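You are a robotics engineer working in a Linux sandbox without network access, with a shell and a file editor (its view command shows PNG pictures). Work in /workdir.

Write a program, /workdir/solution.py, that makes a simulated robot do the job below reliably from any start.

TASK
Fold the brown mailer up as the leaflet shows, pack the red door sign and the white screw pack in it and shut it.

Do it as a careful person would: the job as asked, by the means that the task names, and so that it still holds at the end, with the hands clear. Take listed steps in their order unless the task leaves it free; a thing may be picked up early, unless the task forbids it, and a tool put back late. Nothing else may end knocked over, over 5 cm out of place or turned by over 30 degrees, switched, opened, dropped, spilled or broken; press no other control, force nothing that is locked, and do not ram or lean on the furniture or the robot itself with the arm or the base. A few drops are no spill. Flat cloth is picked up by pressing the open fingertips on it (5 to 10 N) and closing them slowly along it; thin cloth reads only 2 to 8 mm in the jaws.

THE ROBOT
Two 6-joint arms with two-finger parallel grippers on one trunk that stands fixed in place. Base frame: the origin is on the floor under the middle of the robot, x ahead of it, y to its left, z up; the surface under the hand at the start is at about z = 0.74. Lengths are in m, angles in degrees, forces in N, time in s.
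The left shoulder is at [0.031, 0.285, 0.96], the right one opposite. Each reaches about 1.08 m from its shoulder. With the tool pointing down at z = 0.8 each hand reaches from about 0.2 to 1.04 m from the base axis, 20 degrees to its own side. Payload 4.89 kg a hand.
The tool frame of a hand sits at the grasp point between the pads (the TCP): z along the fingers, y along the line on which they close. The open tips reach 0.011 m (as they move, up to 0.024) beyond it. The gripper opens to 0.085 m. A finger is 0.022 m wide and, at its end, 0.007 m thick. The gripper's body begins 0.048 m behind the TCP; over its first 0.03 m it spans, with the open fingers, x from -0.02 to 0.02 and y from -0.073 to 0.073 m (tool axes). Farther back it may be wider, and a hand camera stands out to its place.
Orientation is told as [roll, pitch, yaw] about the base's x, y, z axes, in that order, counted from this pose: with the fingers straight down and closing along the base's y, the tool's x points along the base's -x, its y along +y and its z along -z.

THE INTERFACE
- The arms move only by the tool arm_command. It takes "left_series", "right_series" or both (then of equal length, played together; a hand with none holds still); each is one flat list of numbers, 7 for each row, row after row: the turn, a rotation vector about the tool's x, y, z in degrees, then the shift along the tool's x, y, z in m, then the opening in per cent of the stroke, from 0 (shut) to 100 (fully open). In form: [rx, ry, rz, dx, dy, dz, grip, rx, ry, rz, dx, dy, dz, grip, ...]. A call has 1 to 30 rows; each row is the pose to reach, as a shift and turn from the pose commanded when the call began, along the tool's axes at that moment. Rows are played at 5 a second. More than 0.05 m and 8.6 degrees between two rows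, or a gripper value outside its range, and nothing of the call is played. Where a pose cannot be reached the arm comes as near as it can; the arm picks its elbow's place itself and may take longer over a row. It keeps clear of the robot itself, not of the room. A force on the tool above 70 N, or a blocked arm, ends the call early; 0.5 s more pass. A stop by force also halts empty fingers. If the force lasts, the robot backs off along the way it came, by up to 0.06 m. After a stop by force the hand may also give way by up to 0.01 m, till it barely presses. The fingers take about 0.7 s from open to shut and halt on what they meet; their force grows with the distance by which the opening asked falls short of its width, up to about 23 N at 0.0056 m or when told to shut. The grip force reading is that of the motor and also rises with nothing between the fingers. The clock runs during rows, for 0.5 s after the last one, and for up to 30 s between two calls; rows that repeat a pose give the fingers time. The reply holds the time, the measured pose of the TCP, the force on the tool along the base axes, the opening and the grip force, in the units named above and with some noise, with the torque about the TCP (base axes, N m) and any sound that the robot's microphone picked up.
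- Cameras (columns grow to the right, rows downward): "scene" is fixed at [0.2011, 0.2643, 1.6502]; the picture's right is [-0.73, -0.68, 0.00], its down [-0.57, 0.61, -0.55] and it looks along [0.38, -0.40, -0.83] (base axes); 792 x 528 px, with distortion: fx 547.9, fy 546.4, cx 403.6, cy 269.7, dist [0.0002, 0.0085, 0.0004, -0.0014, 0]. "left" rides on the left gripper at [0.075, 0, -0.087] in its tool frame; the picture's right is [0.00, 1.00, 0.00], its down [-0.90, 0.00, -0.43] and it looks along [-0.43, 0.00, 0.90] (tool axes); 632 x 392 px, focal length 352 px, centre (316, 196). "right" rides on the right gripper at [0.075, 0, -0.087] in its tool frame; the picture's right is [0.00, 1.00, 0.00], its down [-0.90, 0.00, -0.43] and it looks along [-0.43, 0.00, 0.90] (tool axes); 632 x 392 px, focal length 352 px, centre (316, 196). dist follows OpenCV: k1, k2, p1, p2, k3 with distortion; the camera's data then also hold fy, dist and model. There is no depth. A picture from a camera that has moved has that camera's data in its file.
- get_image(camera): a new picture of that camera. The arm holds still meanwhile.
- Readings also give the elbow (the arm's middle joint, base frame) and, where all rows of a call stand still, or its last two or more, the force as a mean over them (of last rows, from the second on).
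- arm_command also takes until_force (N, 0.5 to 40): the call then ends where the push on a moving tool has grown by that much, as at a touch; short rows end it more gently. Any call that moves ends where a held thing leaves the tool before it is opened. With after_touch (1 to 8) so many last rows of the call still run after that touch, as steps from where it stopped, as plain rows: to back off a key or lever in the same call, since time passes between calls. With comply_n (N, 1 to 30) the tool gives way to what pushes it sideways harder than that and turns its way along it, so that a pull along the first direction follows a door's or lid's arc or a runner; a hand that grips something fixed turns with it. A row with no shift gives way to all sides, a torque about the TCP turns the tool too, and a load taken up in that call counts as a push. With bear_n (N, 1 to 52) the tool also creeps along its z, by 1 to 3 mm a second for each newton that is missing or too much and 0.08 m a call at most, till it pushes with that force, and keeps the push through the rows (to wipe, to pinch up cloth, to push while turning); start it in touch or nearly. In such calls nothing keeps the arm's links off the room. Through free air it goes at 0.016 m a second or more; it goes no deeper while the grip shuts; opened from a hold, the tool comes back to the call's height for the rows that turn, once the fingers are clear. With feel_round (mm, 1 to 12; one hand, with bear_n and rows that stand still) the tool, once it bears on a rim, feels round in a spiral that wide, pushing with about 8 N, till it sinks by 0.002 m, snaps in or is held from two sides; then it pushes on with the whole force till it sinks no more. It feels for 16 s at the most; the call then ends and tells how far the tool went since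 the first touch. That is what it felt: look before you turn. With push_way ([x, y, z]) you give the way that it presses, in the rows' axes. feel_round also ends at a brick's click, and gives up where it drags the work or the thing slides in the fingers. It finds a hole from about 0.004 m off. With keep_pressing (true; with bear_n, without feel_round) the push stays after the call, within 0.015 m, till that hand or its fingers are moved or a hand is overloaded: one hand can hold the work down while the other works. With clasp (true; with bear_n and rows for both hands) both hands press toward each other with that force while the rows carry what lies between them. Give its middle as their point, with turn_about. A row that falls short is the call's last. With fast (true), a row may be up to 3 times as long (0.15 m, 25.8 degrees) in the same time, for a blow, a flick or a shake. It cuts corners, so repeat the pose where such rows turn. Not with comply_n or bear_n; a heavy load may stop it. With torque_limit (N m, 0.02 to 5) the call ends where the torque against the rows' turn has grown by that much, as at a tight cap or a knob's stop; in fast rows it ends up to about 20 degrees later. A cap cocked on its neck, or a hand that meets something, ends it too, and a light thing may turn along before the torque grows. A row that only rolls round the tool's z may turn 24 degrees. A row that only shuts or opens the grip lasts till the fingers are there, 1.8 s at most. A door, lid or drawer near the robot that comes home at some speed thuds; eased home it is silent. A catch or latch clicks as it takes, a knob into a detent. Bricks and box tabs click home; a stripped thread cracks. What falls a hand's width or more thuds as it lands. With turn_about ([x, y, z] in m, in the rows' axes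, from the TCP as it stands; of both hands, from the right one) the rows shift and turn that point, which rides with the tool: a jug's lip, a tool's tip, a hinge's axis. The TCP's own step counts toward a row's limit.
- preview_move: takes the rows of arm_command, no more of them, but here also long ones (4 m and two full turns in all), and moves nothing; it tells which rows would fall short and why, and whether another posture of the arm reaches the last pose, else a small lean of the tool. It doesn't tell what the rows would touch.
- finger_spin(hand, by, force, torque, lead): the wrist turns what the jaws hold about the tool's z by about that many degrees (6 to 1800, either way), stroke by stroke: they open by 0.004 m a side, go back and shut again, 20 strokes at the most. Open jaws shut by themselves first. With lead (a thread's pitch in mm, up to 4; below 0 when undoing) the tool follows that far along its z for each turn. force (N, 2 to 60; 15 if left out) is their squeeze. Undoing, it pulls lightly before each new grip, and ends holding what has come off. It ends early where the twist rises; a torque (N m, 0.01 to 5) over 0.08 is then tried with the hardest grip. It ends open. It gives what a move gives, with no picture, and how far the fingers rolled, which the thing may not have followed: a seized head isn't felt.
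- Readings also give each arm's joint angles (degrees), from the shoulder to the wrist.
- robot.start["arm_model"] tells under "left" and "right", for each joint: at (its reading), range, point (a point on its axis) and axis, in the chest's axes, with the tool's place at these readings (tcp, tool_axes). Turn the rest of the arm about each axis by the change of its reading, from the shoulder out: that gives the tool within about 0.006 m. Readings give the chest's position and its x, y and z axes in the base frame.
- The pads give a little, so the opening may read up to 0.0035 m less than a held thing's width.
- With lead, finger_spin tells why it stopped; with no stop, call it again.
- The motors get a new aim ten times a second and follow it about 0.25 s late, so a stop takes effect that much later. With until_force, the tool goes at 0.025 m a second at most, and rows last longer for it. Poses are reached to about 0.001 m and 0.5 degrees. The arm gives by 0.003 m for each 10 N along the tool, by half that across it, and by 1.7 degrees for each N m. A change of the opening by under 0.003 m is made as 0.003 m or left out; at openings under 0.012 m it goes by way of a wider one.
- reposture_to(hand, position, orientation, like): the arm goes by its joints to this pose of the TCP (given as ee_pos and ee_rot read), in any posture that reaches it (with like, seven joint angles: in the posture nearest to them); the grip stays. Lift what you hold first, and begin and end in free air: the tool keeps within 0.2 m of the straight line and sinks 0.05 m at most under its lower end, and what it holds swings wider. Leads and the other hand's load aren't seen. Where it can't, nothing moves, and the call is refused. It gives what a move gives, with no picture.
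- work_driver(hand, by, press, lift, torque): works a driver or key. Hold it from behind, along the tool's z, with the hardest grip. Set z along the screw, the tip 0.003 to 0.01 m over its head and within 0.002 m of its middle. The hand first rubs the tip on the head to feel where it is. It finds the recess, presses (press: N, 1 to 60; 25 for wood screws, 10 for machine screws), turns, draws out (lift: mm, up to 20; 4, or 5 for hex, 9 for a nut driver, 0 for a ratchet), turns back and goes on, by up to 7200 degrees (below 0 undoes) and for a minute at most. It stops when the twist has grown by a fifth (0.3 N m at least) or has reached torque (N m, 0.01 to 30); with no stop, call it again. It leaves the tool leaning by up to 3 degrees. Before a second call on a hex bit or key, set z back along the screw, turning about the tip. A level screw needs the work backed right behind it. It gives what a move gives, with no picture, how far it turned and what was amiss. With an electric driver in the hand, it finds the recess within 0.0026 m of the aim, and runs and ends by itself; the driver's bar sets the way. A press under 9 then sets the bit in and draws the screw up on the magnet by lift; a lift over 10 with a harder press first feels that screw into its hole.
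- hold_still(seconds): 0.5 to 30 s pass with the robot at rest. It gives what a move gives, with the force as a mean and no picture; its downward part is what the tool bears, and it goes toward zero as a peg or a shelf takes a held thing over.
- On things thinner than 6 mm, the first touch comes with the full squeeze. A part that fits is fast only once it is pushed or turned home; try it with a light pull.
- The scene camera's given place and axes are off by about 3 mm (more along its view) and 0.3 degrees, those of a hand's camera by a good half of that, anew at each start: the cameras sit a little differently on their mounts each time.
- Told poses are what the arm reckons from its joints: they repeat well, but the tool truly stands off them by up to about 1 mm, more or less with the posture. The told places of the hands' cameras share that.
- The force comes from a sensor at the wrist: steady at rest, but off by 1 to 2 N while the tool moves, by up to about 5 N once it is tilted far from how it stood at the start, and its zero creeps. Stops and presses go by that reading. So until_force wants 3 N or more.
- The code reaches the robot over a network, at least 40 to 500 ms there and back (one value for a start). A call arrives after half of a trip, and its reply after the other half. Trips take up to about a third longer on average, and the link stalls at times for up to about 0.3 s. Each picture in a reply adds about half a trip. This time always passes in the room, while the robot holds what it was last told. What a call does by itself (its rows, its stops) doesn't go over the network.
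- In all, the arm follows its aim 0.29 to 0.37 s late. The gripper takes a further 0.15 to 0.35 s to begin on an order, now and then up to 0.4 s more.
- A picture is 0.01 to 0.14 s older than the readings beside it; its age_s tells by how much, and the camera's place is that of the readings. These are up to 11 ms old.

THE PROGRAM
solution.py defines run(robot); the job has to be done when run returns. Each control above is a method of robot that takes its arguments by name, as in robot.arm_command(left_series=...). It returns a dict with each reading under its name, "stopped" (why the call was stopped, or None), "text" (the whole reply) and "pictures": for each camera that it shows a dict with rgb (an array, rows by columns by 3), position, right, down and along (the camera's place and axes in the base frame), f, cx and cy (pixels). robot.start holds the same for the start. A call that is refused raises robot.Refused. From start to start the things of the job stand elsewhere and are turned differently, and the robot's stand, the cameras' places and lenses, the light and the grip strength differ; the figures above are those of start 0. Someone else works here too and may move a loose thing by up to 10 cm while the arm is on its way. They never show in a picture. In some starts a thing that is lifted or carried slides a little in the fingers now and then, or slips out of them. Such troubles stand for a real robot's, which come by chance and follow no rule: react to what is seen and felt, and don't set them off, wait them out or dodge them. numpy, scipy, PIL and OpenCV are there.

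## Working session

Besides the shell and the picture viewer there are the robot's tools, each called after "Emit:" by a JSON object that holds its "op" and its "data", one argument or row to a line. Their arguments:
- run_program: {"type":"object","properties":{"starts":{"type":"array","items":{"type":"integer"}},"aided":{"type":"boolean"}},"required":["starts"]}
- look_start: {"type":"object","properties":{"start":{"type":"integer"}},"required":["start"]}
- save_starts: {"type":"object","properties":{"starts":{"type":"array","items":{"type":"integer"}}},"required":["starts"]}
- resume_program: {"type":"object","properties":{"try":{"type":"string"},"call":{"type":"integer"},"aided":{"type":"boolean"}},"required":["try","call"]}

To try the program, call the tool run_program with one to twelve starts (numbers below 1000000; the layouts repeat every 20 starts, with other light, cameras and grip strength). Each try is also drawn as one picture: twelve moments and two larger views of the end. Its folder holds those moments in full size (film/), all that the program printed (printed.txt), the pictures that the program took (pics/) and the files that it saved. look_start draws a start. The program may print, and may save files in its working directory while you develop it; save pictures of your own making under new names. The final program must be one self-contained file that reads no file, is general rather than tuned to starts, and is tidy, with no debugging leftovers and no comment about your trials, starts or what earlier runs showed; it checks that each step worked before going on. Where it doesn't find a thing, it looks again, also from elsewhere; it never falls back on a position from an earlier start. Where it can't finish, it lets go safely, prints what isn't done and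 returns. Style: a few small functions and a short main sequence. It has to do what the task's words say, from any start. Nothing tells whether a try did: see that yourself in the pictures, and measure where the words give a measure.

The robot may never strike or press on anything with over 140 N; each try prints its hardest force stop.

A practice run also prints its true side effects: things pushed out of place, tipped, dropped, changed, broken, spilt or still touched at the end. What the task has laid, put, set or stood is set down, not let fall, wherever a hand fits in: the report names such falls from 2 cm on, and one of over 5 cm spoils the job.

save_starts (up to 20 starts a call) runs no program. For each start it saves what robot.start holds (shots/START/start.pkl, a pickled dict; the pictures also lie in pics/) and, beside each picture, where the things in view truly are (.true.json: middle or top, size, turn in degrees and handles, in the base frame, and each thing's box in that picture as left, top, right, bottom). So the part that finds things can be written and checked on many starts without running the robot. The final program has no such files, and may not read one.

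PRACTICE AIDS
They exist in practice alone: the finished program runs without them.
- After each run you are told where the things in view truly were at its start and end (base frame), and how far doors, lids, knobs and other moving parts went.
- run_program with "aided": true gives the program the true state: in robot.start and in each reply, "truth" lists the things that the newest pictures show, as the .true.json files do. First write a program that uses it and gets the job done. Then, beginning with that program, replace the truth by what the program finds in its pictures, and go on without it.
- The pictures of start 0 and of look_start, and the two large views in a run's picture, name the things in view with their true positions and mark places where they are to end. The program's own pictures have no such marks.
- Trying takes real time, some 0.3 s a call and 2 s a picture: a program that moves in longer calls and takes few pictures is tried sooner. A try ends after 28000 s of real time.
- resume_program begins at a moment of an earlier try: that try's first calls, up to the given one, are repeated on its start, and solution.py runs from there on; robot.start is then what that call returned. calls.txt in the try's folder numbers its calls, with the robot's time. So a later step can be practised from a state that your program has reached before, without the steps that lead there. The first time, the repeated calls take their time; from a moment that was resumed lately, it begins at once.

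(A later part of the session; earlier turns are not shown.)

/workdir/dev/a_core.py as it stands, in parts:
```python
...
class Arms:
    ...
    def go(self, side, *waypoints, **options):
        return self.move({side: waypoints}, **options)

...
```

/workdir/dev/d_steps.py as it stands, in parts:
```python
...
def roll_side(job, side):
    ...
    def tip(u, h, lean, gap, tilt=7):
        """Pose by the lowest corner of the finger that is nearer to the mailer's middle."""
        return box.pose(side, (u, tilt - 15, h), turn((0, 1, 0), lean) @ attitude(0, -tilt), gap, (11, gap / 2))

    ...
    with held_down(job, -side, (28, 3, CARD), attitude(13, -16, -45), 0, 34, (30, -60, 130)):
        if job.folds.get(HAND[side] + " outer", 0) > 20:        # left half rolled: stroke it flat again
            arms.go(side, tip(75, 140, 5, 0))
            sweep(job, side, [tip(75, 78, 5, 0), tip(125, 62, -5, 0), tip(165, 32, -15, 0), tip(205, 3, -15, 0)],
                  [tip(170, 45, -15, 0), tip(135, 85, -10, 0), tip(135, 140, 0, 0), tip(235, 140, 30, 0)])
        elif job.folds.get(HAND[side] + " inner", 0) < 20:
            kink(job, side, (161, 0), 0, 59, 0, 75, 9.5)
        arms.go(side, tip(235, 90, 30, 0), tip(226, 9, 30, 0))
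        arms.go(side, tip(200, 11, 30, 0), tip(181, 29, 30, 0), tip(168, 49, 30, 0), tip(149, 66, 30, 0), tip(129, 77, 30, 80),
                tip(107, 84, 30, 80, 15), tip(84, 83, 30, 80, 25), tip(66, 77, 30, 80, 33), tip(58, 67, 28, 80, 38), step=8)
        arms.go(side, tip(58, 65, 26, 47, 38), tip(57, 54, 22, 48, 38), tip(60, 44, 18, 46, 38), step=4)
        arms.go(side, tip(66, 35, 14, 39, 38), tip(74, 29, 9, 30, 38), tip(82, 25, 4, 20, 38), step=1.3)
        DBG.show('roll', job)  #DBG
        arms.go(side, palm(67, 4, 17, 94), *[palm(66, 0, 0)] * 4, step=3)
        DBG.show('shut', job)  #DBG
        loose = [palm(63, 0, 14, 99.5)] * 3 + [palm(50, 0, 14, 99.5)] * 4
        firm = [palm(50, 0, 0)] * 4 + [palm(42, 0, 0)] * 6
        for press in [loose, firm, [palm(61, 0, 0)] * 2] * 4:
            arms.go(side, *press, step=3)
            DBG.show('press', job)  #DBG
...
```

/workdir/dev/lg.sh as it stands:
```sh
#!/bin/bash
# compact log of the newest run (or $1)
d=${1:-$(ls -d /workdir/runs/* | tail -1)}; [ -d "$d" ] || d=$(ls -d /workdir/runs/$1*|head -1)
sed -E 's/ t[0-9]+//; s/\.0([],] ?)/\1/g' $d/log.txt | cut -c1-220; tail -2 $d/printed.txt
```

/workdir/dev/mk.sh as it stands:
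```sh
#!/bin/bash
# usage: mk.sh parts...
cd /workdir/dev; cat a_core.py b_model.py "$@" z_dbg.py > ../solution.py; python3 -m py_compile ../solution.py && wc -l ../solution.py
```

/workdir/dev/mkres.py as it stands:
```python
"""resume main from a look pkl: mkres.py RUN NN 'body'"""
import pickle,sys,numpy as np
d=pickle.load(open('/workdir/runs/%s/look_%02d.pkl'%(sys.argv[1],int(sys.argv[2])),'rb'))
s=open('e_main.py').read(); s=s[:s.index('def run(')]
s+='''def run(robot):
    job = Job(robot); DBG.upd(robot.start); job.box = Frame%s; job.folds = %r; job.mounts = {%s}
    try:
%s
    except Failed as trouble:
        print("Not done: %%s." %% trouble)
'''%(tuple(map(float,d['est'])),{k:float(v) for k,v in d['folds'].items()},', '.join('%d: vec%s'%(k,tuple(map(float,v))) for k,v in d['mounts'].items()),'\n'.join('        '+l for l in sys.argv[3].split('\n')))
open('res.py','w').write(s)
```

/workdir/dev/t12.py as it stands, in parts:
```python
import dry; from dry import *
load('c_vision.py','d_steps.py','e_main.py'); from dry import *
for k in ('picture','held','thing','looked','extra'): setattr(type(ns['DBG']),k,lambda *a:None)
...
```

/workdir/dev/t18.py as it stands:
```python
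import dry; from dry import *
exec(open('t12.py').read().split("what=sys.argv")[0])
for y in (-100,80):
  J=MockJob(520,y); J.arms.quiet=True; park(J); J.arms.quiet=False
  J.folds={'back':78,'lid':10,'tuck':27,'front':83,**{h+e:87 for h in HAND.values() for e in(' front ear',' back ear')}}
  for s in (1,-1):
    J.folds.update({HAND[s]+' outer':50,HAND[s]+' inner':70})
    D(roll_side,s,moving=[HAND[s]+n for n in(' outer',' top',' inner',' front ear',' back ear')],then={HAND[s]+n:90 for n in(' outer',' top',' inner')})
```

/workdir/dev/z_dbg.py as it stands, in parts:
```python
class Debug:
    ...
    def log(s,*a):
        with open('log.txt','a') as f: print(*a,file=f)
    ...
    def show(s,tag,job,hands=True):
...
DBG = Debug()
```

```bash
cd /workdir/dev; python3 - <<'E'
def sub(f,a,b):
    s=open(f).read(); assert s.count(a)==1,(f,a,s.count(a)); open(f,'w').write(s.replace(a,b))
s=open('d_steps.py').read()
i=s.index('        arms.go(side, tip(200, 11, 30, 0)'); j=s.index('        arms.go(side, tip(66, 35, 14, 39, 38)')
s=s[:i]+'''        arms.go(side, tip(200, 11, 30, 0), tip(181, 29, 30, 0), tip(168, 49, 30, 0), tip(149, 66, 30, 0), tip(129, 77, 35, 62),
                step=8)
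        arms.go(side, tip(107, 84, 42, 62, 15), tip(88, 85, 46, 54, 24), tip(70, 82, 42, 50, 32), tip(58, 65, 26, 47, 38),
                tip(57, 54, 22, 48, 38), tip(60, 44, 18, 46, 38), step=4)
        DBG.show('astride', job)  #DBG
'''+s[j:]
open('d_steps.py','w').write(s)
E
python3 t18.py | cut -c1-180; python3 mkres.py 046_start36 12 'side, hand = 1, "right"
attempt(job, "lock the %s wall" % hand, lambda: roll_side(job, side), lambda: job.arms.heard.count("click") >= 2, {hand + " outer": 90, hand + " top": 88, hand + " inner": 92, "front": 89, "back": 89}, tries=1)'; ./mk.sh c_vision.py d_steps.py res.py
```

```text
roll_side 1
   roll_side:193<do:55 HANDS 5@6/8
      [50 s]
roll_side -1
   roll_side:193<do:55 HANDS 5@6/8
      [50 s]
roll_side 1
   roll_side:193<do:55 HANDS 5@6/8
      [50 s]
roll_side -1
   roll_side:193<do:55 HANDS 5@6/8
      [50 s]
932 ../solution.py
```

Emit:
{"op": "resume_program", "data": {
  "try": "046_start36",
  "call": 166,
  "aided": true
}}

```text
start 36: the program ran to its end; ended at 416 s after 22 calls; force stops 0; side effects: none; picture: runs/052_start36/film.png
truly, at the start (base frame, m): brown mailer middle [0.481, -0.008, 0.741], turned -102.0 degrees; red door sign middle [0.483, 0.35, 0.748], turned -62.0 degrees; brown mailer inside top [0.485, -0.009, 0.743], turned -102.0 degrees; white screw pack middle [0.547, -0.22, 0.748], turned -97.0 degrees; brown mailer left inner wall middle [0.522, 0.18, 0.741], turned to 0.0 degrees (shut 90.0, open 0.0); brown mailer left wall top middle [0.515, 0.149, 0.741], turned to 0.0 degrees (shut 90.0, open 0.0); brown mailer left outer wall middle [0.508, 0.117, 0.741], turned to -0.0 degrees (shut 90.0, open 0.0); brown mailer right lid wing middle [0.632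, -0.152, 0.741], turned to 0.0 degrees (shut 90.0, open 0.0); brown mailer left front ear middle [0.421, 0.128, 0.741], turned to -0.0 degrees (shut 90.0, open 0.0); brown mailer left back ear middle [0.592, 0.092, 0.741], turned to 0.0 degrees (shut 90.0, open 0.0); brown mailer right back ear middle [0.541, -0.145, 0.741], turned to 0.0 degrees (shut 90.0, open 0.0); orange t-shirt middle [0.647, -0.54, 0.775], its own corners (two of the hem, then the upper outer ends) [[0.566, -0.535, 0.742], [0.642, -0.517, 0.741], [0.663, -0.638, 0.741], [0.586, -0.467, 0.743]], the middle of its top edge [0.739, -0.593, 0.742], 17% lying open; brown mailer left lid wing middle [0.677, 0.061, 0.741], turned to 0.0 degrees (shut 90.0, open 0.0); brown mailer tuck flap middle [0.735, -0.062, 0.741], turned to -0.0 degrees (shut 90.0, open 0.0); brown mailer lid middle [0.653, -0.045, 0.741], turned to -0.0 degrees (shut 90.0, open 0.0); brown mailer right inner wall middle [0.441, -0.197, 0.741], turned to 0.0 degrees (shut 90.0, open 0.0)
truly, at the end (base frame, m): brown mailer middle [0.53, 0.018, 0.741], turned -92.0 degrees; red door sign middle [0.483, 0.35, 0.748], turned -62.0 degrees; brown mailer inside top [0.534, 0.017, 0.743], turned -92.0 degrees; white screw pack middle [0.545, -0.321, 0.748], turned 0.0 degrees; brown mailer right lid wing middle [0.582, -0.093, 0.859], turned to 0.1 degrees (shut 90.0, open 0.0); brown mailer left lid wing middle [0.588, 0.125, 0.859], turned to 0.1 degrees (shut 90.0, open 0.0); brown mailer tuck flap middle [0.566, 0.016, 0.937], turned to 24.1 degrees (shut 90.0, open 0.0); brown mailer lid middle [0.585, 0.016, 0.858], turned to 8.0 degrees (shut 90.0, open 0.0); brown mailer right wall top middle [0.527, -0.078, 0.801],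 turned to 89.5 degrees (shut 90.0, open 0.0); brown mailer left back ear middle [0.567, 0.113, 0.771], turned to 86.5 degrees (shut 90.0, open 0.0); brown mailer right outer wall middle [0.527, -0.081, 0.771], turned to 89.5 degrees (shut 90.0, open 0.0); brown mailer right back ear middle [0.561, -0.079, 0.771], turned to 89.5 degrees (shut 90.0, open 0.0); brown mailer right inner wall middle [0.527, -0.074, 0.772], turned to 89.8 degrees (shut 90.0, open 0.0); brown mailer left front ear middle [0.499, 0.114, 0.771], turned to 88.7 degrees (shut 90.0, open 0.0); brown mailer right front ear middle [0.493, -0.076, 0.771], turned to 89.5 degrees (shut 90.0, open 0.0); brown mailer left inner wall middle [0.536, 0.211, 0.742], turned to 0.9 degrees (shut 90.0, open 0.0)
truly, parts that move: brown mailer left inner wall turns from 90 (shut) to 0 (open) degrees: 0 at the start, 0 to 0.9 on the way, 0.9 at the end; brown mailer left wall top turns from 90 (shut) to 0 (open) degrees: 0 at the start, -1.1 to 0 on the way, -1 at the end; brown mailer left outer wall turns from 90 (shut) to 0 (open) degrees: -0 at the start, -0 to 0.3 on the way, 0.2 at the end; brown mailer right lid wing turns from 90 (shut) to 0 (open) degrees: 0 at the start, 0 to 0.1 on the way, 0.1 at the end; brown mailer left front ear turns from 90 (shut) to 0 (open) degrees: -0 at the start, -0 to 88.7 on the way, 88.7 at the end; brown mailer left back ear turns from 90 (shut) to 0 (open) degrees: 0 at the start, 0 to 86.5 on the way, 86.5 at the end; brown mailer right back ear turns from 90 (shut) to 0 (open) degrees: 0 at the start, 0 to 90 on the way, 89.5 at the end; brown mailer left lid wing turns from 90 (shut) to 0 (open) degrees: 0 at the start, 0 to 0.1 on the way, 0.1 at the end
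```

```bash
cd /workdir/dev; ./lg.sh
```

```text
== lock the right wall
hold L[-21,10.7,6.7] F[-1.2,-4.4,31.9] g0.0 R[187.2,26.5,303.9] F[-1.1,0.4,-0.9] g0.0 | d[-1.2,0.5] 0.1 back=79 front=81 lbe=86 lfe=89 lt=-1 lid=8 rbe=84 rfe=88 ri=67 ro=49
swept L[-21,10.8,6.7] F[-1.3,-3.7,32.1] g0.0 R[205.6,3.5,4.6] F[-0.6,0.6,1.7] g0.0 | d[-1.2,0.7] 0.1 
released L[-21,10.9,6.7] F[-1.6,-3.6,31.6] g0.0 R[236.2,3.4,140.6] F[-0.4,0.9,-1.8] g0.0 | d[-1.2,1.1] -0.1 ri=18 ro=12
astride L[-20.9,11.1,6.7] F[-0.7,-2.7,30.9] g0.0 R[84.6,31.3,42.6] F[0.3,3.5,0.8] g47.2 | d[-1.2,1.3] -0.1 rbe=88 rfe=88 ri=104 ro=85 rt=21
roll L[-20.7,11.2,6.7] F[-0.2,-3,31.5] g0.0 R[90,32.4,31.2] F[-8.9,4.2,-1.1] g21.5 | d[-1.2,1.3] -0.1 back=80 rbe=90 rfe=90 ri=126 ro=90 rt=35
shut L[-20.7,11.2,6.7] F[-0.4,-2.9,31.6] g0.0 R[94.3,29.9,23.2] F[-3.5,5.6,8.1] g9.2 | d[-1,1.3] -0.1 back=81 front=81 ri=123 rt=56
press L[-20.6,11.2,6.7] F[0.4,-1.7,30.8] g0.0 R[97.2,28.7,13] F[-6.7,-5,25.2] g14.9 | d[-1,1.5] 0.1 back=82 front=82 ri=119 rt=61
press L[-20.6,11.3,6.7] F[0.5,-0.2,29.7] g0.0 R[94,29.3,11.7] F[2.2,-12.8,48.9] g9.2 | d[-0.8,1.5] 0.3 back=83 front=83 ri=111 rt=69
press L[-20.3,11.2,6.6] F[0.1,-2.9,32.3] g0.0 R[94.2,29.4,11.7] F[-4.5,3.9,-5.6] g9.2 | d[-0.8,1.5] 0.3 ri=109 rt=71
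press L[-20.1,11.2,6.6] F[1.2,-1,30.7] g0.0 R[97.2,28.6,11.3] F[-5,-6,21.1] g14.9 | d[-0.4,1.5] 0.1 back=83 front=83 ri=102 rt=78
   ! ['heard: click, click']
press L[-20.1,11.3,6.6] F[1.6,0.1,29.6] g0.0 R[94.4,29.4,10.2] F[2.7,-8.7,44.2] g9.2 | d[-0.4,1.5] 0.1 back=88 front=88 ri=94 rt=86
1:look | d[-1.2,1.1] -0.1 ri=90 ro=90 rt=90 tuck=24
   box [529.1  16.5] -91.9 back=87 front=89 lid=9 ri=92 ro=90 rt=88 tuck=23
```

```bash
cd /workdir/dev; python3 - <<'E'
def sub(f,a,b):
    s=open(f).read(); assert s.count(a)==1,(f,a,s.count(a)); open(f,'w').write(s.replace(a,b))
sub('d_steps.py','tip(57, 54, 22, 48, 38), tip(60, 44, 18, 46, 38), step=4)','tip(57, 54, 22, 47, 38), tip(59.5, 44, 18, 44, 38), step=4)')
sub('d_steps.py','tip(66, 35, 14, 39, 38), tip(74, 29, 9, 30, 38), tip(82, 25, 4, 20, 38), step=1.3','tip(65.5, 35, 14, 37, 38), tip(73.5, 29, 9, 28, 38), tip(81.5, 25, 4, 20, 38), step=1.3')
E
./mk.sh c_vision.py d_steps.py e_main.py; python3 t12.py pack 505 -100 2>&1 | grep -E "Error|ARMS|REACH|ROLL|ELBOW|BODY|W2|LOW|HANDS|shut_lid -1" | cut -c1-150
cat > sm.sh <<'E'
#!/bin/bash
# one-paragraph summary per start of a run prefix
for d in /workdir/runs/$1*; do echo "## $(basename $d) $(grep -c '^==' $d/log.txt) steps; presses $(sed -n '/== lock the/,/== fold the right wing/p' $d/log.txt | grep -E '^press|^== lock' | cut -c1 | tr -d '\n'); astride $(grep '^astride' $d/log.txt | grep -o -E ' (r|l)o=[0-9]+' | tr -d '\n'); left:$(grep -c 'thing left' $d/log.txt) force:$(grep -c '!.*passed its' $d/log.txt) $(grep '^==' $d/log.txt | uniq -c | awk '$1>1' | tr -s ' ' | tr '\n' ';')"
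grep -E "FAILED|:held|^ +door sign|^ +screw pack" $d/log.txt | tail -n +3 | sed -E 's/tilt 0( z.*)?//; s/ +/ /g; s/door sign/S/; s/screw pack/P/; s/\.([] ])/\1/g; s/[0-9]+:held//' | cut -c1-60 | tr '\n' ';' | cut -c1-520; echo; done
E
chmod +x sm.sh
```

```text
935 ../solution.py
shut_lid -1
```

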